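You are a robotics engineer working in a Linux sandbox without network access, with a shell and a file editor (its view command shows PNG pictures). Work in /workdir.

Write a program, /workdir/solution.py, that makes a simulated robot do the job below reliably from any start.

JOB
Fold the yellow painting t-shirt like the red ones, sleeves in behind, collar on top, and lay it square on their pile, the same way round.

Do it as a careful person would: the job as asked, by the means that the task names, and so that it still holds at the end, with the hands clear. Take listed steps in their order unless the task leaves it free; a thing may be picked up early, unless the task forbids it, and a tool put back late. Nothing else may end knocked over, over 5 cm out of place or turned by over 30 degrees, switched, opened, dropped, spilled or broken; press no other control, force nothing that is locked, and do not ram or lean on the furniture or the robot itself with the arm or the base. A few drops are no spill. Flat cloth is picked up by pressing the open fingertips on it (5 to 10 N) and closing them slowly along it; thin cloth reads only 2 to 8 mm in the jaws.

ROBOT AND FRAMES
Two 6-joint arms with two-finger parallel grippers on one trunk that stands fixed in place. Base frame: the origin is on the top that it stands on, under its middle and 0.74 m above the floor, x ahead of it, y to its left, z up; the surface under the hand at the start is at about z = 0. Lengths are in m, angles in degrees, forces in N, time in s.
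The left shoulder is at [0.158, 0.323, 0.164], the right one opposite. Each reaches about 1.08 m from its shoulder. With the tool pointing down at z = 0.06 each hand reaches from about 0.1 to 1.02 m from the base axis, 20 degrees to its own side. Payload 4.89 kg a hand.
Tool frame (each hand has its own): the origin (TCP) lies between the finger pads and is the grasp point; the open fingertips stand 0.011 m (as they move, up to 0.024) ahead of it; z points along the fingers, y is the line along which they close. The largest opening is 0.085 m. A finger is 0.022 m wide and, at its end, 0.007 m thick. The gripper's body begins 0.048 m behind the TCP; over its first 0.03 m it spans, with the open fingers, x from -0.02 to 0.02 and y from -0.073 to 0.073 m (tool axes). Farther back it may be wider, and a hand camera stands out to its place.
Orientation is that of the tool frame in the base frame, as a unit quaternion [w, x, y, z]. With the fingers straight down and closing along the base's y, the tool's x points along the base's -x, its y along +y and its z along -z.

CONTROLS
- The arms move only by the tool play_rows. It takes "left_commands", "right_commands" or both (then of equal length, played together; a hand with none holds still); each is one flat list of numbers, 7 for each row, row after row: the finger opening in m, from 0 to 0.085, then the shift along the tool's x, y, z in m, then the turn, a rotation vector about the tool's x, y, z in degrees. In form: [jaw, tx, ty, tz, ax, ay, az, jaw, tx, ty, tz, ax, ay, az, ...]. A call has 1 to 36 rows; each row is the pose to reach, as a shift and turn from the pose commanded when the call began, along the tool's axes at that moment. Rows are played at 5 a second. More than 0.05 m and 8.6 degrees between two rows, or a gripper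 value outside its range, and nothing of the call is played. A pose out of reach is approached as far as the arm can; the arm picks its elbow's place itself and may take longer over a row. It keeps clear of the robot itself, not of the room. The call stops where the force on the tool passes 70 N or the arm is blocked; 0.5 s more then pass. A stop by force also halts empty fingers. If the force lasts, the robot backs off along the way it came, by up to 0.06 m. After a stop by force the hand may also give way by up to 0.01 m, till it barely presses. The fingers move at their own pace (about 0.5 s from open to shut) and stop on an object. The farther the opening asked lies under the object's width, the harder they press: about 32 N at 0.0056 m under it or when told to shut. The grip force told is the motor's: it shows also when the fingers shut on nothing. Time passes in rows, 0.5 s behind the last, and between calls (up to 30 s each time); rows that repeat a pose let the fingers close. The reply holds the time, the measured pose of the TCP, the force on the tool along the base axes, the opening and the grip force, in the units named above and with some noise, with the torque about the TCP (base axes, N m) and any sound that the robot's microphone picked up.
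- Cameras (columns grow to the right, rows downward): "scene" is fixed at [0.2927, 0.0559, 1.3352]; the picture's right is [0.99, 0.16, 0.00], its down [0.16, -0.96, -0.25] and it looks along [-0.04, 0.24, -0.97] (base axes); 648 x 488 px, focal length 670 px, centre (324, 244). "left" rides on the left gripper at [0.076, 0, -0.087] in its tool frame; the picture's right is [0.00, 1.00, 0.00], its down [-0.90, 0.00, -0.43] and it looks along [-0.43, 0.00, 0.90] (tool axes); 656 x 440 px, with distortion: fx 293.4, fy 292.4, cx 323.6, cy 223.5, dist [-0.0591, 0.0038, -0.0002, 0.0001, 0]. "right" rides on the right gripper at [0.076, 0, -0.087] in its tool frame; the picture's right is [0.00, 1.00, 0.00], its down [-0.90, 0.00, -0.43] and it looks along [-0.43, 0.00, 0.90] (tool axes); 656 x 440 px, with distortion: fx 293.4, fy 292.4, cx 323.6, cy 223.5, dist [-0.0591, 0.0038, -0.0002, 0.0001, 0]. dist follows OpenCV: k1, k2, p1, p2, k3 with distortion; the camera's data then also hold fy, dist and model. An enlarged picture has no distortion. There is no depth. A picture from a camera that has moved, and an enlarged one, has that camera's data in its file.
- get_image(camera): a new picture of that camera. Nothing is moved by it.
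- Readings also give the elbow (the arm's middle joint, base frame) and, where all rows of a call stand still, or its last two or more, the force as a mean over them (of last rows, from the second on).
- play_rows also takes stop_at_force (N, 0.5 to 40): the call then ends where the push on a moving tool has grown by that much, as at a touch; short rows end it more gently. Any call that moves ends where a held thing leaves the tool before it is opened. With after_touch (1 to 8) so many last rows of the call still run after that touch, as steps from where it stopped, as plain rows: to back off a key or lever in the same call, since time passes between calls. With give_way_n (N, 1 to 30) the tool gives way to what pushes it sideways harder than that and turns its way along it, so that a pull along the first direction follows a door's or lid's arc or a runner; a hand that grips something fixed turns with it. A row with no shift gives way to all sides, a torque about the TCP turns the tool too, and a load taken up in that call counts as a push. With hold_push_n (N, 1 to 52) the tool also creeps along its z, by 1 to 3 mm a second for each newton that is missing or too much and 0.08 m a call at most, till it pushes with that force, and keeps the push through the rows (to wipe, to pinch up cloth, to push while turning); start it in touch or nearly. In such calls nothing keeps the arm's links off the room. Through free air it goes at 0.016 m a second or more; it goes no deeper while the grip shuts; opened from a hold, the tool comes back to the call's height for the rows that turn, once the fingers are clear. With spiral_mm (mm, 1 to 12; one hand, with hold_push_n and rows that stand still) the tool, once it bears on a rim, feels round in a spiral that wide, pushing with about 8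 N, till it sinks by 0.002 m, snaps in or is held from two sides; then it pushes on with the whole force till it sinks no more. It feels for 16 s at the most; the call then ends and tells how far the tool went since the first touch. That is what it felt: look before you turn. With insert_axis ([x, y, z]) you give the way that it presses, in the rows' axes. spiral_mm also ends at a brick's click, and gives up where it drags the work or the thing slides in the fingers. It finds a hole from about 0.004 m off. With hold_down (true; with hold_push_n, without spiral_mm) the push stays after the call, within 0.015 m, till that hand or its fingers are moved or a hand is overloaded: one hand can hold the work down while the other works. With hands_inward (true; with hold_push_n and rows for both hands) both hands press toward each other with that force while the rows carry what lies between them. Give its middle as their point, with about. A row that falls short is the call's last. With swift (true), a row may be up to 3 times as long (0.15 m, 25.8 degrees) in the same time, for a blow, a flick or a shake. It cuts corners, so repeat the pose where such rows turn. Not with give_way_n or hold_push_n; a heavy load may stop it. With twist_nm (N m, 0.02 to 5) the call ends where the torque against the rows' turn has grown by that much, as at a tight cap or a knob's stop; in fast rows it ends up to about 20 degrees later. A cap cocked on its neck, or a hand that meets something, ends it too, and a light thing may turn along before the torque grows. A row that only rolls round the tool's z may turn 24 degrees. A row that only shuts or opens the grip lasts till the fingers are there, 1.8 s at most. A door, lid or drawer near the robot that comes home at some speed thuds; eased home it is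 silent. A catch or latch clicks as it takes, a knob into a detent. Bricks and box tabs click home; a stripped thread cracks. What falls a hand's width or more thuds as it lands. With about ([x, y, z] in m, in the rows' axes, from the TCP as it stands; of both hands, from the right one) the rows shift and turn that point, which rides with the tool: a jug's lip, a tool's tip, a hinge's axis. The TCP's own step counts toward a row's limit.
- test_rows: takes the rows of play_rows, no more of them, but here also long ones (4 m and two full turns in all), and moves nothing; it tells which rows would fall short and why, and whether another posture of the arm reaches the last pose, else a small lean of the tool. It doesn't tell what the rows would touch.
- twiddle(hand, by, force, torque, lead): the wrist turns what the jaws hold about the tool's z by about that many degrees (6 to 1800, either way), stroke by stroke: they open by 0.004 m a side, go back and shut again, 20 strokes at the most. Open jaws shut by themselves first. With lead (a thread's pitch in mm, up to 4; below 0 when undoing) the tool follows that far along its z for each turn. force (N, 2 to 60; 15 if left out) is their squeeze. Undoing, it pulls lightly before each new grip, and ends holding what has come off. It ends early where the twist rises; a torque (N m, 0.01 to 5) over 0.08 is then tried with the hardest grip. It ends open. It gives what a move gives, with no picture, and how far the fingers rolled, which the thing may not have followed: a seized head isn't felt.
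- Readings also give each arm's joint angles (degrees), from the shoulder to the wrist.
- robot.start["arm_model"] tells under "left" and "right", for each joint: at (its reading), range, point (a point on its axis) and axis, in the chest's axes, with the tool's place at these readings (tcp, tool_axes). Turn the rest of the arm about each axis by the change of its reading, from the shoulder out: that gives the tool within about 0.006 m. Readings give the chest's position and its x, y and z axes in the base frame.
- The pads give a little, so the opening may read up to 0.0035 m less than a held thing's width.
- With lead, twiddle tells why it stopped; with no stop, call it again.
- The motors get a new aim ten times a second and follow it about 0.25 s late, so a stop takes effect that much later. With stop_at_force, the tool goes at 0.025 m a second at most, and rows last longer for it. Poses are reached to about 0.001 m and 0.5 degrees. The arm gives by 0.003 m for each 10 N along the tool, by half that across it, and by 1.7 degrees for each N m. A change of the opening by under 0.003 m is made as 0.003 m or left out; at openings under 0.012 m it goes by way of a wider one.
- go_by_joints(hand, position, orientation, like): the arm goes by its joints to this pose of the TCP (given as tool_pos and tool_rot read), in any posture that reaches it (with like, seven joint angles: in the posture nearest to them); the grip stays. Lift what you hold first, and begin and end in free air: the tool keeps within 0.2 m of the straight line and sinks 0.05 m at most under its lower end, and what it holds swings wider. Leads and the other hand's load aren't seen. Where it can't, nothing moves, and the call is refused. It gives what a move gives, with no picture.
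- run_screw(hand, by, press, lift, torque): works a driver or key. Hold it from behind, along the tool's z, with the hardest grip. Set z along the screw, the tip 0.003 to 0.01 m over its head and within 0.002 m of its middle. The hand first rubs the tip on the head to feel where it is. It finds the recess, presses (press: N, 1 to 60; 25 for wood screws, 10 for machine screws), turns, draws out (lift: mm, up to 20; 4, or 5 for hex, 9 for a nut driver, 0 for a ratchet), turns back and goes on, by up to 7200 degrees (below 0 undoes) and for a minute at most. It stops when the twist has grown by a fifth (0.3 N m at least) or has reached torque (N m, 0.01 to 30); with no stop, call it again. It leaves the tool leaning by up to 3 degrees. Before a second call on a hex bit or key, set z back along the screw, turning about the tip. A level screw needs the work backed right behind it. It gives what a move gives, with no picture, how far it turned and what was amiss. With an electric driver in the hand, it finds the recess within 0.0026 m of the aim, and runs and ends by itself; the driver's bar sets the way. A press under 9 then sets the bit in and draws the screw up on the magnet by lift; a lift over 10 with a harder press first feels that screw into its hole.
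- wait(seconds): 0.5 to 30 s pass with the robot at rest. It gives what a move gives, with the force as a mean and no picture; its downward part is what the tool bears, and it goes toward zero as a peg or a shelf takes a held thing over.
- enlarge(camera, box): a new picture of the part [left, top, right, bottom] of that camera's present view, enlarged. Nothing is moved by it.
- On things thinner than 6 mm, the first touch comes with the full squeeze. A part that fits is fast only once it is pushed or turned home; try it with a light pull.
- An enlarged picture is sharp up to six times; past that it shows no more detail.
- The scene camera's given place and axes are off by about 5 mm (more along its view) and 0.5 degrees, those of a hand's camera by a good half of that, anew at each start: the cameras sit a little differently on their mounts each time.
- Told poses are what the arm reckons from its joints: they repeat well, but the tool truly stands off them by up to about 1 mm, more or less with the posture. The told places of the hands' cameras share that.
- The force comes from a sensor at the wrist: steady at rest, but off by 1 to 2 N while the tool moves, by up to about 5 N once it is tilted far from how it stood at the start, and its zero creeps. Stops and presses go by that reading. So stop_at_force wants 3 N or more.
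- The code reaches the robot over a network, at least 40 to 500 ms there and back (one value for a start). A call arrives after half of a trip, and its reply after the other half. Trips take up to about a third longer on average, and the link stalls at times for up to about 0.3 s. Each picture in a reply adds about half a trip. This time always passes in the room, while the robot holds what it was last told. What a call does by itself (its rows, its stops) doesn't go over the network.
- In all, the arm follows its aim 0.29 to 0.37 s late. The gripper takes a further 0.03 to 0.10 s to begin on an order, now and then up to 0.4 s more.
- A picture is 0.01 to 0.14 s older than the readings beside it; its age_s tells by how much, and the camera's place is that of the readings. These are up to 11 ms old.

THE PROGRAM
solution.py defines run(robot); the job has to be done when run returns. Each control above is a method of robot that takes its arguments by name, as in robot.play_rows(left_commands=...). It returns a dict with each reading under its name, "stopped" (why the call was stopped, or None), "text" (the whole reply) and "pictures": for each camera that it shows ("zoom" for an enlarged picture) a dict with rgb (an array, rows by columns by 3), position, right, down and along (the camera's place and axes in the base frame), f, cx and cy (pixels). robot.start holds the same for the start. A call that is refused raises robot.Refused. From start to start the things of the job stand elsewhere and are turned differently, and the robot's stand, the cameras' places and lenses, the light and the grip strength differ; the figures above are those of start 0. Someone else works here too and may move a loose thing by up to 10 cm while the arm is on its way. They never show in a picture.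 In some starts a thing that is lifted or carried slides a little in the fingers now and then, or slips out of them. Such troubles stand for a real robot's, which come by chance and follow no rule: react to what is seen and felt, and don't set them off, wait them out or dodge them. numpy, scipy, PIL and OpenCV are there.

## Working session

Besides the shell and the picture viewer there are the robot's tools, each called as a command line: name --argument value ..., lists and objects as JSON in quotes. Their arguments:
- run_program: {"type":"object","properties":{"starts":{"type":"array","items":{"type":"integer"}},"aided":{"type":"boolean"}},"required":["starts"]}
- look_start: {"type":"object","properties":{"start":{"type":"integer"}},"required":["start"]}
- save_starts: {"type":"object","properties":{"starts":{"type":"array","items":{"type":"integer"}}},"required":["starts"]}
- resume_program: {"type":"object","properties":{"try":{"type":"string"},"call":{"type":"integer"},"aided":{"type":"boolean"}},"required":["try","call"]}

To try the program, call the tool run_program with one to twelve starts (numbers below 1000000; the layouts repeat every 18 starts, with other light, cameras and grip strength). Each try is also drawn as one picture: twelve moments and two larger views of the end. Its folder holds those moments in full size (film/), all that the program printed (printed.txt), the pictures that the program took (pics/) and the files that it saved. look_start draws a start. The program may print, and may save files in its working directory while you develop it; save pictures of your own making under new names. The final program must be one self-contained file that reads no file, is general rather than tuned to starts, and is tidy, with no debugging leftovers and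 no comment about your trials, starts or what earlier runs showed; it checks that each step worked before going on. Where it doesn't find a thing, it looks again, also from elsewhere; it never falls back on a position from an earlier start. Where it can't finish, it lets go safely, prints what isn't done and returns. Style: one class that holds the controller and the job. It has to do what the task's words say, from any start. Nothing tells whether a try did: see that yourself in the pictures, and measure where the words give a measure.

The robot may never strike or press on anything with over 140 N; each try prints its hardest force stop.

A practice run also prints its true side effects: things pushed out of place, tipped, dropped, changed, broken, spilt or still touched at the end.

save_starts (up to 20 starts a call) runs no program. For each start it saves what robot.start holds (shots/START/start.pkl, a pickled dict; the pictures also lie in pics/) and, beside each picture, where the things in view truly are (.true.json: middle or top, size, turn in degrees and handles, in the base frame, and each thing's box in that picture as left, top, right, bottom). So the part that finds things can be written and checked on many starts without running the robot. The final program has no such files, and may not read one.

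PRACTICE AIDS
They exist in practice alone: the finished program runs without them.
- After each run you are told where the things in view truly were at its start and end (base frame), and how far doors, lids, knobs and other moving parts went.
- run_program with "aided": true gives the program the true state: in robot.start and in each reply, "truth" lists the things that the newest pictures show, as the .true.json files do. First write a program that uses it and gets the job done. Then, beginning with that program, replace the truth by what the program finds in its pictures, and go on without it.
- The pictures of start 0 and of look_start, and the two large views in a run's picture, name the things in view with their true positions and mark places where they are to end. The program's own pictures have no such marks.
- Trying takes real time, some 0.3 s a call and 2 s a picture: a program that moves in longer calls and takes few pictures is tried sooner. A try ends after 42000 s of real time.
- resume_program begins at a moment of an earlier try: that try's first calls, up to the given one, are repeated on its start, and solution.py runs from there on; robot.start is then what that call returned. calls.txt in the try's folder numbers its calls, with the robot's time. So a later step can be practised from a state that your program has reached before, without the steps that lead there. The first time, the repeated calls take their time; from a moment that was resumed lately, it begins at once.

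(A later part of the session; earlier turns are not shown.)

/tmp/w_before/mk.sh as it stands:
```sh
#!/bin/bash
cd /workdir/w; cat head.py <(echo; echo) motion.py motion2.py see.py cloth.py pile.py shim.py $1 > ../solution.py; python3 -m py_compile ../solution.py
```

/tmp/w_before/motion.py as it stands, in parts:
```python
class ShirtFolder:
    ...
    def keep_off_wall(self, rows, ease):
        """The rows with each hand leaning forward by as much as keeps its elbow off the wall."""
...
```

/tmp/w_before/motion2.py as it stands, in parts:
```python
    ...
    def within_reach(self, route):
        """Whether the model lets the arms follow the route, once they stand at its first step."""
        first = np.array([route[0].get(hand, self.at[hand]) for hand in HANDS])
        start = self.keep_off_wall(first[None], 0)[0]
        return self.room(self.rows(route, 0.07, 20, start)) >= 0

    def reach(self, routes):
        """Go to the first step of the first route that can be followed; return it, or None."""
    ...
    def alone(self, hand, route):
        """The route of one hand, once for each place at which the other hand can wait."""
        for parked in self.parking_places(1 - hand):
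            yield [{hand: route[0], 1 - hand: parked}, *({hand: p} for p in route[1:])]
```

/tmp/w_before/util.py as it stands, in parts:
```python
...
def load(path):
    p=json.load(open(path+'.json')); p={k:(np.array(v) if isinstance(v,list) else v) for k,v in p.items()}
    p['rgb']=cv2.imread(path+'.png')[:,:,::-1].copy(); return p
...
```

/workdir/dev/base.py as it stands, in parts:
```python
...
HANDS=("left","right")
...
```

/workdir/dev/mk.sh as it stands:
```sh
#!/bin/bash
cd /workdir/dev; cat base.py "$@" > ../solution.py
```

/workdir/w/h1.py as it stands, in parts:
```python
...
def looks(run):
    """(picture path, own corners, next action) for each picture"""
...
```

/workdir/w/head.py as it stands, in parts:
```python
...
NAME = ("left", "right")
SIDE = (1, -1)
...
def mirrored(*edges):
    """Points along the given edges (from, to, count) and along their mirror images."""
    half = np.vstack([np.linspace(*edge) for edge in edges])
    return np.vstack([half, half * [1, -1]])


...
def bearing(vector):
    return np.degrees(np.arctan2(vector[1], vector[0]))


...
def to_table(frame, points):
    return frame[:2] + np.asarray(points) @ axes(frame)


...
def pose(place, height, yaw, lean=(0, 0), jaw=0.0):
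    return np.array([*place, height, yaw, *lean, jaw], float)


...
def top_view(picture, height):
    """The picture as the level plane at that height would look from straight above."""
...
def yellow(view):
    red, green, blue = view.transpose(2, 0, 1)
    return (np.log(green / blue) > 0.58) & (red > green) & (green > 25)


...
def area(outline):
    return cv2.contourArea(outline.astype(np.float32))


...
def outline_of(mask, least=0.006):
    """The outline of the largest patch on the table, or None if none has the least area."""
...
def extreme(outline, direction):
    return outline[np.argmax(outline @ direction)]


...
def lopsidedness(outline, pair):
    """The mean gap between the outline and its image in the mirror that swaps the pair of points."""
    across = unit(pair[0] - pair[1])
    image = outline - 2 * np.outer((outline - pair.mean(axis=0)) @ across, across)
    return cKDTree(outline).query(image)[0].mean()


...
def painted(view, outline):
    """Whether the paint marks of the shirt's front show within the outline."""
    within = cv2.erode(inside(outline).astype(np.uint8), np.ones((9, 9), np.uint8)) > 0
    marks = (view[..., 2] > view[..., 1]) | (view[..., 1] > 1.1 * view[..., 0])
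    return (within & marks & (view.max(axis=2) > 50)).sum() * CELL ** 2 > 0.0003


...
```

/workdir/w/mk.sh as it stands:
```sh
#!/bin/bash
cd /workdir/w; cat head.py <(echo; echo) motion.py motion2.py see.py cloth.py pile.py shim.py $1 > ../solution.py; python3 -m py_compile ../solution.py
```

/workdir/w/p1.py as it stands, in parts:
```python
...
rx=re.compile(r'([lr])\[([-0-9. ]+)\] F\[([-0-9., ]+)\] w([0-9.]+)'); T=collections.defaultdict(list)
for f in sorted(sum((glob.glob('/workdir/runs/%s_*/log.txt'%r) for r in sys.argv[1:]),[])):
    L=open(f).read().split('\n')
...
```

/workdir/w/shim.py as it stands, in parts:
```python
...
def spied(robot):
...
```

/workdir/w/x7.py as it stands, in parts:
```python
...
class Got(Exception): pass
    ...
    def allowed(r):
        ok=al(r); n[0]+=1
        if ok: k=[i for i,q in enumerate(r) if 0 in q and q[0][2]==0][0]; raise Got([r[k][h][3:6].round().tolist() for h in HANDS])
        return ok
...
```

View /tmp/m.png

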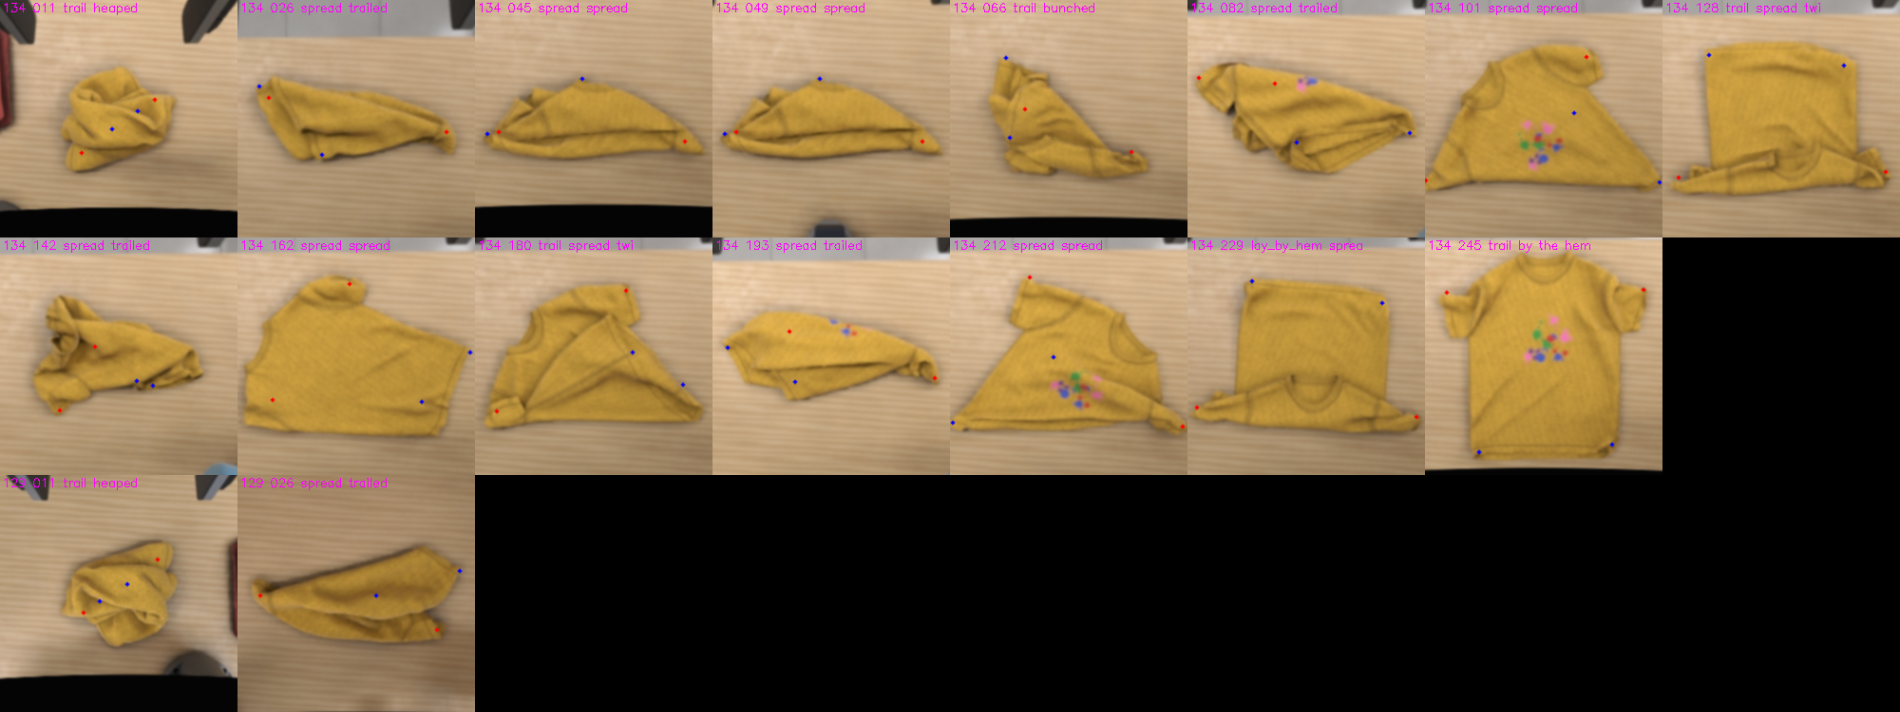

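```bash
cd /workdir/w && cat > g6.py <<'EOF'
from h1 import *
for run in sorted(sum((glob.glob('/workdir/runs/%s_*'%r) for r in sys.argv[1:]),[])):
    for p,own,nxt in looks(run):
        if not re.search(r'>> (spread spread|trail spread|trail bunched|lay_by_hem)',nxt): continue
        v=top_view(load(p),0.006); o=outline_of(yellow(v))
        far = o[o[:, 0] > o[:, 0].max() - 0.14]
        c = np.array([extreme(far, (1, 0.6 * side)) + extreme(far, (1, 1.2 * side)) for side in SIDE]) / 2
        ac=c[0]-c[1]; fr=np.array([*c.mean(axis=0), bearing(ac) + 90]); half=np.linalg.norm(ac)/2
        g=cKDTree(o).query(to_table(fr,mirrored(((0, 0), (0, half), 8), ((0.015, half), (0.1, half), 5))))[0]
        print(p[14:].replace('/pics','').replace('start',''),nxt[3:22].ljust(19),'area %.3f half %.3f gap %.4f lop %.3f ang %d depth %.2f paint %d'%(area(o),half,g.mean(),lopsidedness(o,c),bearing(ac)-90,np.ptp(o[:,0]),painted(v,o)))
EOF
python3 g6.py 029
cat > x8.py <<'EOF'
import re
def run(robot):
    spy,s=spied(robot)
    for h in HANDS:
        s.reach(s.alone(h,[pose((0.36,SIDE[h]*0.15),0.16,-90*SIDE[h],jaw=0.04)]))
        for yaw in (60,90,120,-80):
          for z in (0.01,0.08):
            out=[]
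            for x in (0.17,0.2,0.23,0.26,0.29):
                lo,hi=0.1,0.4; P=lambda y:pose((x,SIDE[h]*y),z,-yaw*SIDE[h],jaw=0.04)
                for _ in range(6):
                    m=(lo+hi)/2
                    if s.allowed([{h:P(0.1)},{h:P(m)}]): lo=m
                    else: hi=m
                ym=next((y for y in np.arange(0.1,0.4,0.005) if not s.within_reach([{h:P(y)}])),0.4)
                r=s.at.copy(); r[h]=P(lo)
                out.append('%.3f/%.3f/%d'%(lo,ym-0.005,s.keep_off_wall(r[None],0)[0,h,4]))
            print(NAME[h],yaw,z,*out,file=open('res.txt','a'))
EOF
./mk.sh x8.py
```

```text
029_126/043_left spread spread       area 0.093 half 0.115 gap 0.0101 lop 0.047 ang -13 depth 0.33 paint 0
029_126/064_left lay_by_hem spread t area 0.098 half 0.150 gap 0.0077 lop 0.010 ang 0 depth 0.31 paint 0
029_127/043_left spread spread       area 0.093 half 0.112 gap 0.0097 lop 0.048 ang -12 depth 0.33 paint 0
029_127/064_left lay_by_hem spread t area 0.093 half 0.139 gap 0.0061 lop 0.022 ang -11 depth 0.32 paint 0
029_131/044_left spread spread       area 0.089 half 0.114 gap 0.0095 lop 0.045 ang -12 depth 0.33 paint 0
029_131/064_left lay_by_hem spread t area 0.095 half 0.141 gap 0.0113 lop 0.016 ang -2 depth 0.31 paint 0
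029_134/045_left spread spread       area 0.047 half 0.169 gap 0.0281 lop 0.026 ang -12 depth 0.16 paint 0
029_134/049_left spread spread       area 0.047 half 0.170 gap 0.0327 lop 0.012 ang -3 depth 0.16 paint 0
029_134/066_left trail bunched       area 0.040 half 0.050 gap 0.0090 lop 0.108 ang -19 depth 0.25 paint 0
029_134/101_left spread spread       area 0.094 half 0.110 gap 0.0159 lop 0.027 ang 4 depth 0.30 paint 1
029_134/128_left trail spread twice  area 0.100 half 0.154 gap 0.0144 lop 0.023 ang -4 depth 0.32 paint 0
029_134/162_left spread spread       area 0.111 half 0.126 gap 0.0272 lop 0.022 ang -3 depth 0.34 paint 0
029_134/180_left trail spread twice  area 0.086 half 0.101 gap 0.0159 lop 0.041 ang 14 depth 0.30 paint 0
029_134/212_left spread spread       area 0.091 half 0.111 gap 0.0104 lop 0.061 ang -19 depth 0.33 paint 1
029_134/229_left lay_by_hem spread t area 0.100 half 0.142 gap 0.0088 lop 0.011 ang -6 depth 0.32 paint 0
029_134/275_left spread spread       area 0.102 half 0.142 gap 0.0069 lop 0.019 ang 4 depth 0.33 paint 1
029_134/293_left trail spread twice  area 0.077 half 0.114 gap 0.0118 lop 0.067 ang 26 depth 0.32 paint 0
029_135/042_left spread spread       area 0.084 half 0.102 gap 0.0128 lop 0.054 ang -15 depth 0.32 paint 0
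029_135/062_left lay_by_hem spread t area 0.098 half 0.143 gap 0.0127 lop 0.019 ang 0 depth 0.31 paint 0
```

run_program --starts '[3]' --aided true

```text
start 3: the program ran to its end; ended at 46 s after 484 calls; force stops 0; side effects: none; picture: runs/030_start3/film.png
truly, at the start (base frame, m): painting t-shirt middle [0.266, -0.272, 0.026], its own corners (two of the hem, then the upper outer ends) [[0.284, -0.278, 0.001], [0.248, -0.221, 0.001], [0.224, -0.186, 0.005], [0.335, -0.342, 0.001]], the middle of its top edge [0.261, -0.157, 0.001], 24% lying open; folded red t-shirt middle [0.269, -0.588, 0.031], turned -88.0 degrees; folded red t-shirt middle [0.279, -0.584, 0.01], turned -91.0 degrees; teal box left lid wing middle [0.288, -0.782, 0.002], turned to 0.0 degrees (shut 90.0, open 0.0); teal box left back ear middle [0.204, -0.772, 0.002], turned to 0.0 degrees (shut 90.0, open 0.0)
truly, at the end (base frame, m): painting t-shirt middle [0.266, -0.272, 0.026], its own corners (two of the hem, then the upper outer ends) [[0.284, -0.278, 0.001], [0.248, -0.221, 0.001], [0.224, -0.186, 0.005], [0.335, -0.342, 0.001]], the middle of its top edge [0.261, -0.157, 0.001], 24% lying open
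truly, parts that move: teal box left lid wing turns from 90 (shut) to 0 (open) degrees: 0 at the start, 0 to 0 on the way, 0 at the end; teal box left back ear turns from 90 (shut) to 0 (open) degrees: 0 at the start, 0 to 0 on the way, 0 at the end
```

```bash
cat /workdir/runs/030_start3/res.txt
```

```text
left 60 0.01 0.203/0.205/0 0.222/0.220/0 0.245/0.245/0 0.278/0.280/0 0.334/0.345/0
left 60 0.08 0.259/0.220/0 0.278/0.250/0 0.306/0.315/0 0.372/0.395/0 0.395/0.395/0
left 90 0.01 0.203/0.205/0 0.222/0.220/0 0.245/0.245/0 0.278/0.280/0 0.334/0.345/0
left 90 0.08 0.245/0.255/0 0.269/0.280/0 0.306/0.325/0 0.395/0.395/0 0.395/0.395/0
left 120 0.01 0.203/0.205/0 0.222/0.220/0 0.245/0.245/0 0.278/0.280/0 0.334/0.345/0
left 120 0.08 0.245/0.255/0 0.273/0.280/0 0.334/0.325/0 0.395/0.395/0 0.395/0.395/0
left -80 0.01 0.203/0.205/0 0.222/0.220/0 0.245/0.245/0 0.278/0.280/0 0.334/0.345/0
left -80 0.08 0.245/0.255/0 0.269/0.280/0 0.306/0.320/0 0.395/0.360/0 0.395/0.395/0
right 60 0.01 0.203/0.205/0 0.222/0.220/0 0.245/0.245/0 0.283/0.285/0 0.339/0.345/0
right 60 0.08 0.259/0.220/0 0.278/0.250/0 0.306/0.315/0 0.372/0.395/0 0.395/0.395/0
right 90 0.01 0.203/0.205/0 0.222/0.220/0 0.245/0.245/0 0.283/0.285/0 0.339/0.345/0
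right 90 0.08 0.245/0.255/0 0.269/0.280/0 0.306/0.325/0 0.395/0.395/0 0.395/0.395/0
right 120 0.01 0.203/0.205/0 0.222/0.220/0 0.245/0.245/0 0.283/0.285/0 0.339/0.345/0
right 120 0.08 0.245/0.255/0 0.273/0.280/0 0.334/0.325/0 0.395/0.395/0 0.395/0.395/0
right -80 0.01 0.203/0.205/0 0.222/0.220/0 0.245/0.245/0 0.283/0.285/0 0.339/0.345/0
right -80 0.08 0.245/0.255/0 0.269/0.280/0 0.306/0.320/0 0.395/0.360/0 0.395/0.395/0
```

```bash
cd /workdir/w; ls; cat mk.sh; wc -l head.py motion.py motion2.py see.py cloth.py pile.py shim.py x4.py x5.py
```

```text
cloth.py
d1.py
d2.py
d3.py
d4.py
d5.py
dbg.py
g1.py
g2.py
g3.py
g4.py
g5.py
g6.py
h1.py
h2.py
h3.py
h4.py
h5.py
head.py
heap.npy
keep.py
lg.sh
m.py
mk.sh
mm.py
mock.py
motion.py
motion2.py
necks.pkl
old
p1.py
pile.py
see.py
shapes.py
shim.py
sq.py
t1.py
t2.py
t3.py
t4.py
t5.py
t6.py
t7.py
t8.py
t9.py
tv.py
tw.py
util.py
why.py
x1.py
x2.py
x3.py
x4.py
x5.py
x6.py
x7.py
x8.py
#!/bin/bash
cd /workdir/w; cat head.py <(echo; echo) motion.py motion2.py see.py cloth.py pile.py shim.py $1 > ../solution.py; python3 -m py_compile ../solution.py
  298 head.py
  162 motion.py
   80 motion2.py
   78 see.py
  267 cloth.py
  256 pile.py
   45 shim.py
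    2 x4.py
    7 x5.py
 1195 total
```

```bash
cd /workdir/w; cat head.py motion.py motion2.py
```

```text
"""Fold the yellow t-shirt like the red ones and lay it square on their pile.

The shirt is opened out by its corners, laid face down, folded in at the sides and up from the
hem. Both hands then lift it by that last fold and lay it on the pile, which brings the collar
out on top. A pile that the two hands cannot work over is slid closer first and back afterwards.

A hand's pose is [x, y, z, yaw, lean x, lean y, jaw]: the place of its shut fingertips, its turn
about the vertical, the way and angle by which its body leans from the upright, and its opening.
A step maps hands to poses, and a route is a list of steps. A frame is [x, y, angle] on the table.
"""
import itertools

import cv2
import numpy as np
from scipy.ndimage import distance_transform_edt
from scipy.optimize import least_squares
from scipy.spatial import cKDTree
from scipy.spatial.transform import Rotation

LEFT, RIGHT = HANDS = (0, 1)
NAME = ("left", "right")
SIDE = (1, -1)
X, Y = np.eye(2)

OPEN = 0.085
TIP = 0.024                                  # from the TCP to the shut fingertips
CAMERA = np.array([0.076, 0.0, -0.087])      # in the tool frame
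DOWN = np.diag([-1.0, 1.0, -1.0])
ROW_SHIFT, ROW_TURN, CALL_ROWS = 0.049, 8.4, 36
TABLE_DEPTH = 0.794                          # from the wall to the open edge
TRAVEL_HEIGHT, HOVER_HEIGHT = 0.13, 0.08
WORK_SPOT = np.array([0.34, 0.0])
MOVES = 17

VIEW_ORIGIN, VIEW_CELLS, CELL = np.array([-0.06, -0.9]), (450, 900), 0.002

LENGTH, WIDTH, PILE_HEIGHT = 0.229, 0.189, 0.042     # of a folded shirt and of the pile


def mirrored(*edges):
    """Points along the given edges (from, to, count) and along their mirror images."""
    half = np.vstack([np.linspace(*edge) for edge in edges])
    return np.vstack([half, half * [1, -1]])


# Outlines from the middle of the hem toward the collar: of the flat shirt without its sleeves, and
# with its sides folded in. That of a folded shirt is from its middle toward its fold.
FLAT_SHAPE = mirrored(((0, 0.01), (0, 0.14), 8), ((0.02, 0.1515), (0.21, 0.1515), 12),
                      ((0.378, 0.13), (0.415, 0.06), 7), ((0.419, 0.03), (0.415, 0.01), 2))
STRIP_SHAPE = mirrored(((0, 0.01), (0, 0.075), 6), ((0.02, 0.087), (0.36, 0.086), 18),
                       ((0.419, 0.03), (0.415, 0.01), 2))
PILE_SHAPE = mirrored(((0.111, 0.005), (0.108, 0.065), 7), ((0.09, 0.083), (-0.07, 0.088), 12),
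                      ((-0.086, 0.075), (-0.1, 0.048), 3), ((-0.095, 0.035), (-0.09, 0.005), 3))


def unit(vector):
    return vector / np.linalg.norm(vector, axis=-1, keepdims=True)


def heading(angle):
    return np.array([np.cos(np.radians(angle)), np.sin(np.radians(angle))])


def bearing(vector):
    return np.degrees(np.arctan2(vector[1], vector[0]))


def nearest_turn(angle, to):
    return (angle - to + 180) % 360 - 180 + to


def axes(frame):
    return np.array([heading(frame[2]), heading(frame[2] + 90)])


def to_table(frame, points):
    return frame[:2] + np.asarray(points) @ axes(frame)


def to_frame(frame, points):
    return (points - frame[:2]) @ axes(frame).T


def pose(place, height, yaw, lean=(0, 0), jaw=0.0):
    return np.array([*place, height, yaw, *lean, jaw], float)


def shifted(start, by=(0, 0), rise=0.0, lean=(0, 0), jaw=None):
    return pose(start[:2] + by, start[2] + rise, start[3], start[4:6] + lean,
                start[6] if jaw is None else jaw)


def at_height(start, height):
    return shifted(start, rise=height - start[2])


def easy_yaw(hand, yaw):
    """The same turn, counted so that it lies within the range of this hand's last joint."""
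    return nearest_turn(yaw, -35 * SIDE[hand])


def touching_height(grip, jaw):
    """The height of a leaning pose at which the lowest corner of a finger is on the table."""
    pitch, roll = np.radians(np.abs(axes((0, 0, grip[3])) @ grip[4:6]))
    return 0.0105 * pitch + (jaw / 2 + 0.007) * roll


def tool_frames(poses):
    """TCP positions and tool orientations for an array of poses."""
    tilt = Rotation.from_rotvec(np.c_[-poses[:, 5], poses[:, 4], 0 * poses[:, 4]], degrees=True)
    turns = (tilt * Rotation.from_euler("z", poses[:, 3:4], degrees=True)).as_matrix() @ DOWN
    return poses[:, :3] - TIP * turns[:, :, 2], turns


def running_turns(turns):
    """Rotation vectors for a series of turns, which run on past half a turn without a jump."""
    vectors = Rotation.from_matrix(turns).as_rotvec(degrees=True)
    for last, vector in zip(vectors, vectors[1:]):
        if np.linalg.norm(vector - last) > 180:
            vector -= 360 * unit(vector)
    return vectors


def arm_sizes(model, chest):
    """The base point and the link lengths of an arm, from the robot's own description."""
    point, axis = np.array(model["point"]), unit(np.array(model["axis"]) + 1e-12)
    across = unit(point[1] - point[0])
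    return dict(base=point[0] + chest, shoulder=(point[1] - point[0]) @ across,
                upper=np.linalg.norm(np.cross(point[3] - point[1], across)),
                fore=np.linalg.norm(np.cross(point[4] - point[3], across)),
                offset=(point[5] - point[0]) @ across, wrist=abs((point[6] - point[5]) @ axis[5]),
                hand=abs((model["tcp"] - point[5]) @ axis[6]))


def top_view(picture, height):
    """The picture as the level plane at that height would look from straight above."""
    cells = np.indices(VIEW_CELLS).transpose(1, 2, 0) * CELL + VIEW_ORIGIN
    rays = np.dstack([cells, np.full(VIEW_CELLS, height)]) - picture["position"]
    depth = np.maximum(rays @ picture["along"], 1e-3)
    u, v = rays @ picture["right"] / depth, rays @ picture["down"] / depth
    radius2 = np.minimum(u * u + v * v, 4)
    dist = picture.get("dist")
    k1, k2 = (0, 0) if dist is None else dist[:2]
    scale = 1 + radius2 * (k1 + radius2 * k2)
    column = picture["cx"] - 0.5 + picture["f"] * u * scale
    row = picture["cy"] - 0.5 + picture.get("fy", picture["f"]) * v * scale
    maps = [np.clip(m, -9, 9999).astype(np.float32) for m in (column, row)]
    view = cv2.remap(np.ascontiguousarray(picture["rgb"]), *maps, cv2.INTER_LINEAR)
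    return cv2.GaussianBlur(view.astype(np.float32), (0, 0), 0.8) + 4


def yellow(view):
    red, green, blue = view.transpose(2, 0, 1)
    return (np.log(green / blue) > 0.58) & (red > green) & (green > 25)


def red(view):
    return (np.log(view[..., 0] / view[..., 1]) > 0.45) & ~yellow(view) & (view[..., 0] > 25)


def far_edge(views):
    """The x at which the wooden top ends ahead, where its warm colour drops along a whole line."""
    drops = 0
    for view in views:
        warmth, lit = np.log(view[..., 0] / view[..., 2]), view.min(axis=2) > 30
        drops += np.clip(np.where(lit[:-4] & lit[4:], warmth[:-4] - warmth[4:], 0), 0, 0.3).sum(axis=1)
    x = VIEW_ORIGIN[0] + CELL * np.arange(2, VIEW_CELLS[0] - 2)
    return x[np.argmax(drops * (x > 0.45))]


def area(outline):
    return cv2.contourArea(outline.astype(np.float32))


def middle(outline):
    moments = cv2.moments((1000 * outline).astype(np.float32))
    return np.array([moments["m10"], moments["m01"]]) / moments["m00"] / 1000


def outline_of(mask, least=0.006):
    """The outline of the largest patch on the table, or None if none has the least area."""
    mask = cv2.morphologyEx(mask.astype(np.uint8), cv2.MORPH_CLOSE, np.ones((3, 3), np.uint8))
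    contours = cv2.findContours(mask, cv2.RETR_EXTERNAL, cv2.CHAIN_APPROX_NONE)[0]
    outlines = [VIEW_ORIGIN + CELL * contour[:, 0, ::-1] for contour in contours]
    outlines = [o for o in outlines if area(o) > least and middle(o)[0] < 0.62]
    return max(outlines, key=area, default=None)


def inside(outline):
    """The cells of a top view that lie within the outline."""
    cells = np.round((outline - VIEW_ORIGIN) / CELL).astype(np.int32)[:, ::-1]
    return cv2.fillPoly(np.zeros(VIEW_CELLS, np.uint8), [cells], 1) > 0


def sample(image, places):
    """The values of a top view at these places."""
    cells = np.round((places - VIEW_ORIGIN) / CELL).astype(int)
    return image[tuple(np.clip(cells, 0, np.subtract(VIEW_CELLS, 1)).T)]


def fit(shape, outline, frame):
    """The frame near the given one in which the shape lies best on the outline, and its gaps."""
    tree = cKDTree(outline)

    def gaps(trial):
        return tree.query(to_table(trial, shape))[0]

    for scale in (0.03, 0.006):
        frame = least_squares(gaps, frame, loss="cauchy", f_scale=scale, x_scale=[1, 1, 250]).x
    return frame, gaps(frame)


def extreme(outline, direction):
    return outline[np.argmax(outline @ direction)]


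def around(outline, point, radius):
    """The places within the outline that lie within the radius of the point."""
    places = VIEW_ORIGIN + CELL * np.argwhere(inside(outline))
    return places[np.linalg.norm(places - point, axis=1) < radius]


def tips_of(outline):
    """The points at which the cloth sticks out, those with the least cloth about them first."""
    hull = cv2.convexHull(outline.astype(np.float32))[:, 0].astype(float)
    tips = []
    for tip in sorted(hull, key=lambda point: len(around(outline, point, 0.12))):
        if all(np.linalg.norm(tip - other) > 0.05 for other in tips):
            tips.append(tip)
    return tips


def far_hem(outline):
    """The left and right corner of a hem that lies on the far side, or None if none lies so."""
    far = outline[outline[:, 0] > outline[:, 0].max() - 0.14]
    corners = np.array([extreme(far, (1, 0.6 * side)) + extreme(far, (1, 1.2 * side)) for side in SIDE]) / 2
    across = corners[LEFT] - corners[RIGHT]
    frame = np.array([*corners.mean(axis=0), bearing(across) + 90])
    half = np.linalg.norm(across) / 2
    shape = mirrored(((0, 0), (0, half), 8), ((0.015, half), (0.1, half), 5))
    gaps = cKDTree(outline).query(to_table(frame, shape))[0]
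    return corners if 0.115 < half < 0.17 and gaps.mean() < 0.013 else None


def lopsidedness(outline, pair):
    """The mean gap between the outline and its image in the mirror that swaps the pair of points."""
    across = unit(pair[0] - pair[1])
    image = outline - 2 * np.outer((outline - pair.mean(axis=0)) @ across, across)
    return cKDTree(outline).query(image)[0].mean()


def collar_of(outline, direction):
    """The middle between the two tips of the collar, at the shirt's end in that direction."""
    hull = cv2.approxPolyDP(cv2.convexHull(outline.astype(np.float32)), 0.003, True)[:, 0]
    sides = np.roll(hull, -1, axis=0) - hull
    return extreme((hull + sides / 2)[np.linalg.norm(sides, axis=1) > 0.07], direction)


def centre_line(outline, frame, offset):
    """The frame, turned to run through the collar and at the offset from the middle of the body."""
    along, across = to_frame(frame, outline).T
    marks = [to_frame(frame, collar_of(outline, axes(frame)[0]))]
    for level in np.linspace(0.05, 0.21, 8):
        row = across[np.abs(along - level) < 0.006]
        marks.append((level, (row.max() + row.min()) / 2 + offset))
    slope, start = np.polyfit(*np.transpose(marks), 1)
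    return np.array([*to_table(frame, (0, start)), frame[2] + np.degrees(slope)])


def overhang(outline, frame):
    """How far the outline reaches past the four sides of a folded shirt in that frame."""
    local = to_frame(frame, outline)
    return np.array([-local.min(axis=0), local.max(axis=0)]) - [LENGTH / 2, WIDTH / 2]


def sticking_out(outline):
    """How far any narrow part of the outline stands out from its body."""
    core = distance_transform_edt(inside(outline)) * CELL > 0.02
    return sample(distance_transform_edt(~core), outline).max() * CELL - 0.02


def painted(view, outline):
    """Whether the paint marks of the shirt's front show within the outline."""
    within = cv2.erode(inside(outline).astype(np.uint8), np.ones((9, 9), np.uint8)) > 0
    marks = (view[..., 2] > view[..., 1]) | (view[..., 1] > 1.1 * view[..., 0])
    return (within & marks & (view.max(axis=2) > 50)).sum() * CELL ** 2 > 0.0003


def swing(start, end, rise):
    """Poses along the arc on which an edge of the cloth is turned over."""
    start = shifted(start, jaw=0)
    return [shifted(start + share * (end - start), rise=rise * height)
            for share, height in ((0.08, 0.35), (0.28, 0.8), (0.5, 1), (0.72, 0.8), (0.92, 0.35), (1, 0))]


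def together(paths):
    """The route on which each hand follows its own list of poses."""
    return [dict(zip(paths, poses)) for poses in zip(*paths.values())]
class ShirtFolder:
    """The controller of the two arms and the job that they do."""

    def __init__(self, robot):
        self.robot = robot
        self.state = robot.start
        self.arms = [arm_sizes(robot.start["arm_model"][name], robot.start["chest position"])
                     for name in NAME]
        self.at = np.array([self.measured(hand, easy_yaw(hand, 0), OPEN) for hand in HANDS])
        self.holding = set()
        self.edge = far_edge(top_view(picture, 0) for picture in robot.start["pictures"].values())
        self.facing = 1 if self.edge < 0.65 else -1      # the way along x from the wall across the table
        self.lies = "heaped"      # how the shirt was last put down
        self.misses = 0
        self.shirt = WORK_SPOT    # where the shirt is looked for first
        self.pile = None          # the pile's frame as last seen
        self.home = None          # its frame before it was slid
        self.stacked = False

    # The arms

    @property
    def walls(self):
        """The least and the greatest x that the arms may reach."""
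        return (self.edge - TABLE_DEPTH, np.inf) if self.facing > 0 else (-np.inf, self.edge)

    def read(self, hand, what):
        return np.array(self.state[f"{NAME[hand]}_{what}"], float)

    def measured(self, hand, yaw, jaw):
        """The pose that the hand reports, with its yaw counted near the given one."""
        turn = Rotation.from_quat(np.roll(self.read(hand, "tool_rot"), -1)).as_matrix()
        along = turn[:, 2]
        lean = -along[:2] * np.degrees(np.arccos(min(1, -along[2]))) / (np.hypot(*along[:2]) + 1e-9)
        leaned = tool_frames(pose((0, 0), 0, 0, lean)[None])[1][0]
        yaw = nearest_turn(-bearing(leaned.T @ turn[:, 0]), yaw)
        return np.array([*(self.read(hand, "tool_pos") + TIP * along), yaw, *lean, jaw])

    def links(self, hand, poses):
        """The arm at these poses: its parts as rows of balls (x, y, z, radius), how far back its
        elbow stands, and whether its joints reach."""
        arm = self.arms[hand]
        tcp, turns = tool_frames(poses)
        along = turns[:, :, 2]
        wrist = tcp - arm["hand"] * along
        x, y = (wrist - arm["base"])[:, :2].T
        swing = np.arctan2(y, x) + SIDE[hand] * np.arcsin(np.minimum(1, arm["offset"] / np.hypot(x, y)))
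        ahead = np.c_[np.cos(swing), np.sin(swing), 0 * swing]
        aside = np.c_[np.sin(swing), -np.cos(swing), 0 * swing]
        out, across = unit(np.cross(aside, along)), SIDE[hand] * aside
        bend = wrist - arm["wrist"] * out
        forward, up = ((bend - arm["base"]) * ahead).sum(1), (bend - arm["base"])[:, 2]
        span = np.hypot(forward, up)
        cosine = (arm["upper"] ** 2 + span ** 2 - arm["fore"] ** 2) / (2 * arm["upper"] * span)
        slope = (np.arctan2(up, forward) + np.arccos(np.clip(cosine, -1, 1)))[:, None]
        base = arm["base"] + 0 * wrist
        elbow = base + arm["upper"] * (np.cos(slope) * ahead + np.sin(slope) * [0, 0, 1])
        shoulder, cuff = arm["shoulder"] * across, bend - arm["offset"] * across
        camera = tcp + turns @ CAMERA

        def balls(*parts):
            rows = [np.linspace(np.c_[a, radius + 0 * x], np.c_[b, radius + 0 * x], count, axis=1)
                    for a, b, radius, count in parts]
            return np.concatenate(rows, axis=1)

        roll = np.degrees(np.arctan2((np.cross(out, turns[:, :, 0]) * along).sum(1),
                                     -(out * turns[:, :, 0]).sum(1)))
        roll = nearest_turn(roll, poses[:, 3] - np.degrees(swing))
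        return dict(
            root=balls((base * [1, 1, 0.3], base, 0.07, 3), (base + shoulder / 2, base + shoulder * 1.15, 0.06, 3),
                       (base + shoulder, elbow + shoulder, 0.05, 9)),
            arm=balls((elbow, elbow + shoulder, 0.06, 4), (elbow, cuff, 0.04, 9)),
            wrist=balls((cuff, bend, 0.045, 4), (bend, wrist, 0.045, 3)),
            hand=balls((wrist, tcp - 0.08 * along, 0.044, 5), (camera, camera, 0.025, 1),
                       (tcp - 0.04 * along, tcp, 0.02, 2)),
            rear=np.minimum(elbow[:, 0] - 0.053 * across[:, 0], elbow[:, 0] + 0.207 * across[:, 0])
            - 0.06 * np.abs(ahead[:, 0]),
            reaches=(np.hypot(x, y) > arm["offset"] + 0.03) & (span > 0.125)
            & (span < arm["upper"] + arm["fore"] - 0.012) & (np.abs(roll) < 170))

    @staticmethod
    def gap(first, second):
        """The least distance between two sets of balls, for each row."""
        apart = np.linalg.norm(first[:, :, None, :3] - second[:, None, :, :3], axis=3)
        return (apart - first[:, :, None, 3] - second[:, None, :, 3]).min(axis=(1, 2))

    def room(self, rows, cloth=None):
        """The least room that the arms have in these rows: from each other, the trunk, the walls,
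        the table and any hanging cloth. It is below zero where they cannot go."""
        arms = [self.links(hand, rows[:, hand]) for hand in HANDS]
        if not all(arm["reaches"].all() and arm["rear"].min() > self.walls[0] for arm in arms):
            return -1.0
        moving = [np.concatenate([arm["arm"], arm["wrist"], arm["hand"]], axis=1) for arm in arms]
        least = [self.gap(*moving) - 0.005]
        for hand, arm in enumerate(arms):
            x, y, z, radius = moving[hand].T
            least += [np.hypot(x, y) - radius - 0.05, self.walls[1] - x - radius, z - radius + 0.02,
                      self.gap(arm["wrist"], arm["root"][:, 3:]) - 0.044, self.gap(arm["hand"], arm["root"]) - 0.04,
                      self.gap(moving[1 - hand], arm["root"]) - 0.035]
            if cloth is not None:
                least.append(self.gap(np.concatenate([arm["root"], arm["arm"], arm["wrist"]], axis=1), cloth))
        return min(part.min() for part in least)

    def keep_off_wall(self, rows, ease):
        """The rows with each hand leaning forward by as much as keeps its elbow off the wall."""
        rows, index = rows.copy(), np.arange(len(rows))
        for hand in HANDS:
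            extra = np.zeros(len(rows))
            for _ in range(20):
                leaning = rows[:, hand] + np.outer(extra, np.eye(7)[4])
                too_far = self.links(hand, leaning)["rear"] < self.walls[0] + 0.002
                if not too_far.any():
                    break
                extra += 2.5 * too_far
            rows[:, hand, 4] += (extra - ease * np.abs(index[:, None] - index)).max(axis=1)
        return rows

    @staticmethod
    def subdivide(start, rows, shift, turn):
        """Rows from start through the given ones, none farther than shift and turn from the last."""
        rows = np.array([start, *rows])
        tcp, turns = tool_frames(rows.reshape(-1, 7))
        tcp, turns = tcp.reshape(-1, 2, 3), turns.reshape(-1, 2, 3, 3)
        change = np.diff(rows, axis=0)
        angles = np.maximum(np.linalg.norm(change[..., 3:6], axis=2), np.degrees(np.arccos(np.clip(
            (np.einsum("nhij,nhij->nh", turns[1:], turns[:-1]) - 1) / 2, -1, 1))))
        counts = np.maximum(np.linalg.norm(np.diff(tcp, axis=0), axis=2) / shift, angles / turn)
        result = []
        for first, last, count in zip(rows, rows[1:], np.ceil(counts.max(axis=1) + 1e-9).astype(int)):
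            leg = np.linspace(first, last, count + 1)[1:]
            leg[..., 6] = last[:, 6]
            result.extend(leg)
        return np.array(result)

    def rows(self, route, shift=ROW_SHIFT, turn=ROW_TURN, start=None):
        """The poses of both hands along the route, row by row."""
        start = self.at if start is None else start
        corners = [start]
        for step in route:
            corners.append(np.array([step.get(hand, corners[-1][hand]) for hand in HANDS]))
        rows = self.subdivide(start, corners[1:], 0.95 * shift, 0.95 * turn)
        return self.subdivide(start, self.keep_off_wall(rows, turn / 2), shift, turn)

    def commands(self, rows):
        """The rows as the robot takes them, for the hands that have something to do."""
        busy = [hand for hand in HANDS if np.abs(rows[:, hand] - self.at[hand]).max() > 1e-6]
        commands = {}
        for hand in busy or HANDS:
            tcp, turns = tool_frames(np.vstack([self.at[hand], rows[:, hand]]))
            table = np.c_[rows[:, hand, 6], (tcp[1:] - tcp[0]) @ turns[0], running_turns(turns[0].T @ turns[1:])]
            commands[f"{NAME[hand]}_commands"] = table.ravel().tolist()
        return commands

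    def allowed(self, route):
        """Whether the robot says that it can follow the route from here."""
        rows = self.rows(route, 0.3, 60)
        rows = rows[np.unique(np.linspace(0, len(rows) - 1, CALL_ROWS).round().astype(int))]
        try:
            return "fall short" not in self.robot.test_rows(**self.commands(rows))["text"]
        except self.robot.Refused:
            return False

    def play(self, route, shift=ROW_SHIFT):
        """Move along the route. Raises RuntimeError where an arm is stopped or the cloth is lost."""
        rows = self.rows(route, shift)
        while len(rows):
            batch, rows = rows[:CALL_ROWS], rows[CALL_ROWS:]
            self.state = self.robot.play_rows(**self.commands(batch))
            self.at = batch[-1].copy()
            stopped = self.state["stopped"]
            if stopped or self.error() > 0.015:
                reached = self.readings(batch[-1])
                row = np.abs((batch - reached)[..., :6] * [1, 1, 1, 0.005, 0.005, 0.005]).sum(axis=(1, 2)).argmin()
                self.at = self.readings(batch[row])
                if "left the tool" not in str(stopped):
                    raise RuntimeError(f"an arm did not get where it should ({stopped or 'it fell short'})")
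                rest = [*batch[row + 1:], *rows]
                rows = self.subdivide(self.at, rest, shift, ROW_TURN) if rest else []
            if not all(self.has_cloth(hand) for hand in self.holding):
                raise RuntimeError("the shirt slipped out of a hand")

    def touch_down(self, route):
        """Move down along the route, but no farther than to a firm touch."""
        rows = self.rows(route, 0.012)
        self.state = self.robot.play_rows(**self.commands(rows), stop_at_force=15)
        self.at = self.readings(rows[-1]) if self.state["stopped"] else rows[-1].copy()

    def readings(self, near):
        return np.array([self.measured(hand, near[hand, 3], near[hand, 6]) for hand in HANDS])

    def error(self):
        return np.linalg.norm((self.readings(self.at) - self.at)[:, :3], axis=1).max()

    def has_cloth(self, hand):
        return 0.001 < self.read(hand, "width") < 0.03

    def ways_to(self, goal):
        """Routes through free air to the poses of the goal, the simplest first."""
        def raised(step):
            return {hand: at_height(p, max(p[2], TRAVEL_HEIGHT)) for hand, p in step.items()}

        rest = {hand: pose((0.44, 0.3 * SIDE[hand]), 0.22, -70 * SIDE[hand], jaw=self.at[hand, 6])
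                for hand in HANDS}
        up = raised({hand: shifted(p, 0.04 * (rest[hand] - p)[:2]) for hand, p in enumerate(self.at)})
        over = raised(goal)
        in_turn = [[{hand: p} for hand, p in order] for order in itertools.permutations(over.items())]
        for detour in ([], [rest], *([{hand: rest[hand]}] for hand in HANDS)):
            for across in ([over], *in_turn[:2 * len(goal) - 2]):
                route = [up, *detour, *across, {**up, **goal}]
                yield [step for step in route if step is not up or self.at[:, 2].min() < TRAVEL_HEIGHT]

    def within_reach(self, route):
        """Whether the model lets the arms follow the route, once they stand at its first step."""
        first = np.array([route[0].get(hand, self.at[hand]) for hand in HANDS])
        start = self.keep_off_wall(first[None], 0)[0]
        return self.room(self.rows(route, 0.07, 20, start)) >= 0

    def reach(self, routes):
        """Go to the first step of the first route that can be followed; return it, or None."""
        least = np.clip(self.room(self.at[None]) - 0.005, -0.03, 0)
        for route in routes:
            if self.within_reach(route):
                ways = (way for way in self.ways_to(route[0]) if self.room(self.rows(way, 0.07, 20)) >= least)
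                for way in itertools.islice(ways, 2):
                    if self.allowed(way + route[1:]):
                        self.play(way)
                        if self.error() > 0.0015:
                            self.at = self.readings(self.at)
                        return route
        return None

    def parking_places(self, hand):
        """Poses out of the other hand's way, the nearest to the work first."""
        side = SIDE[hand]
        for place, height, yaw in (((0.42, 0.42), 0.2, -70), ((0.45, 0.65), 0.3, -30), ((0.3, 0.82), 0.36, 0)):
            yield pose((place[0], side * place[1]), height, side * yaw, jaw=self.at[hand, 6])

    def alone(self, hand, route):
        """The route of one hand, once for each place at which the other hand can wait."""
        for parked in self.parking_places(1 - hand):
            yield [{hand: route[0], 1 - hand: parked}, *({hand: p} for p in route[1:])]
```

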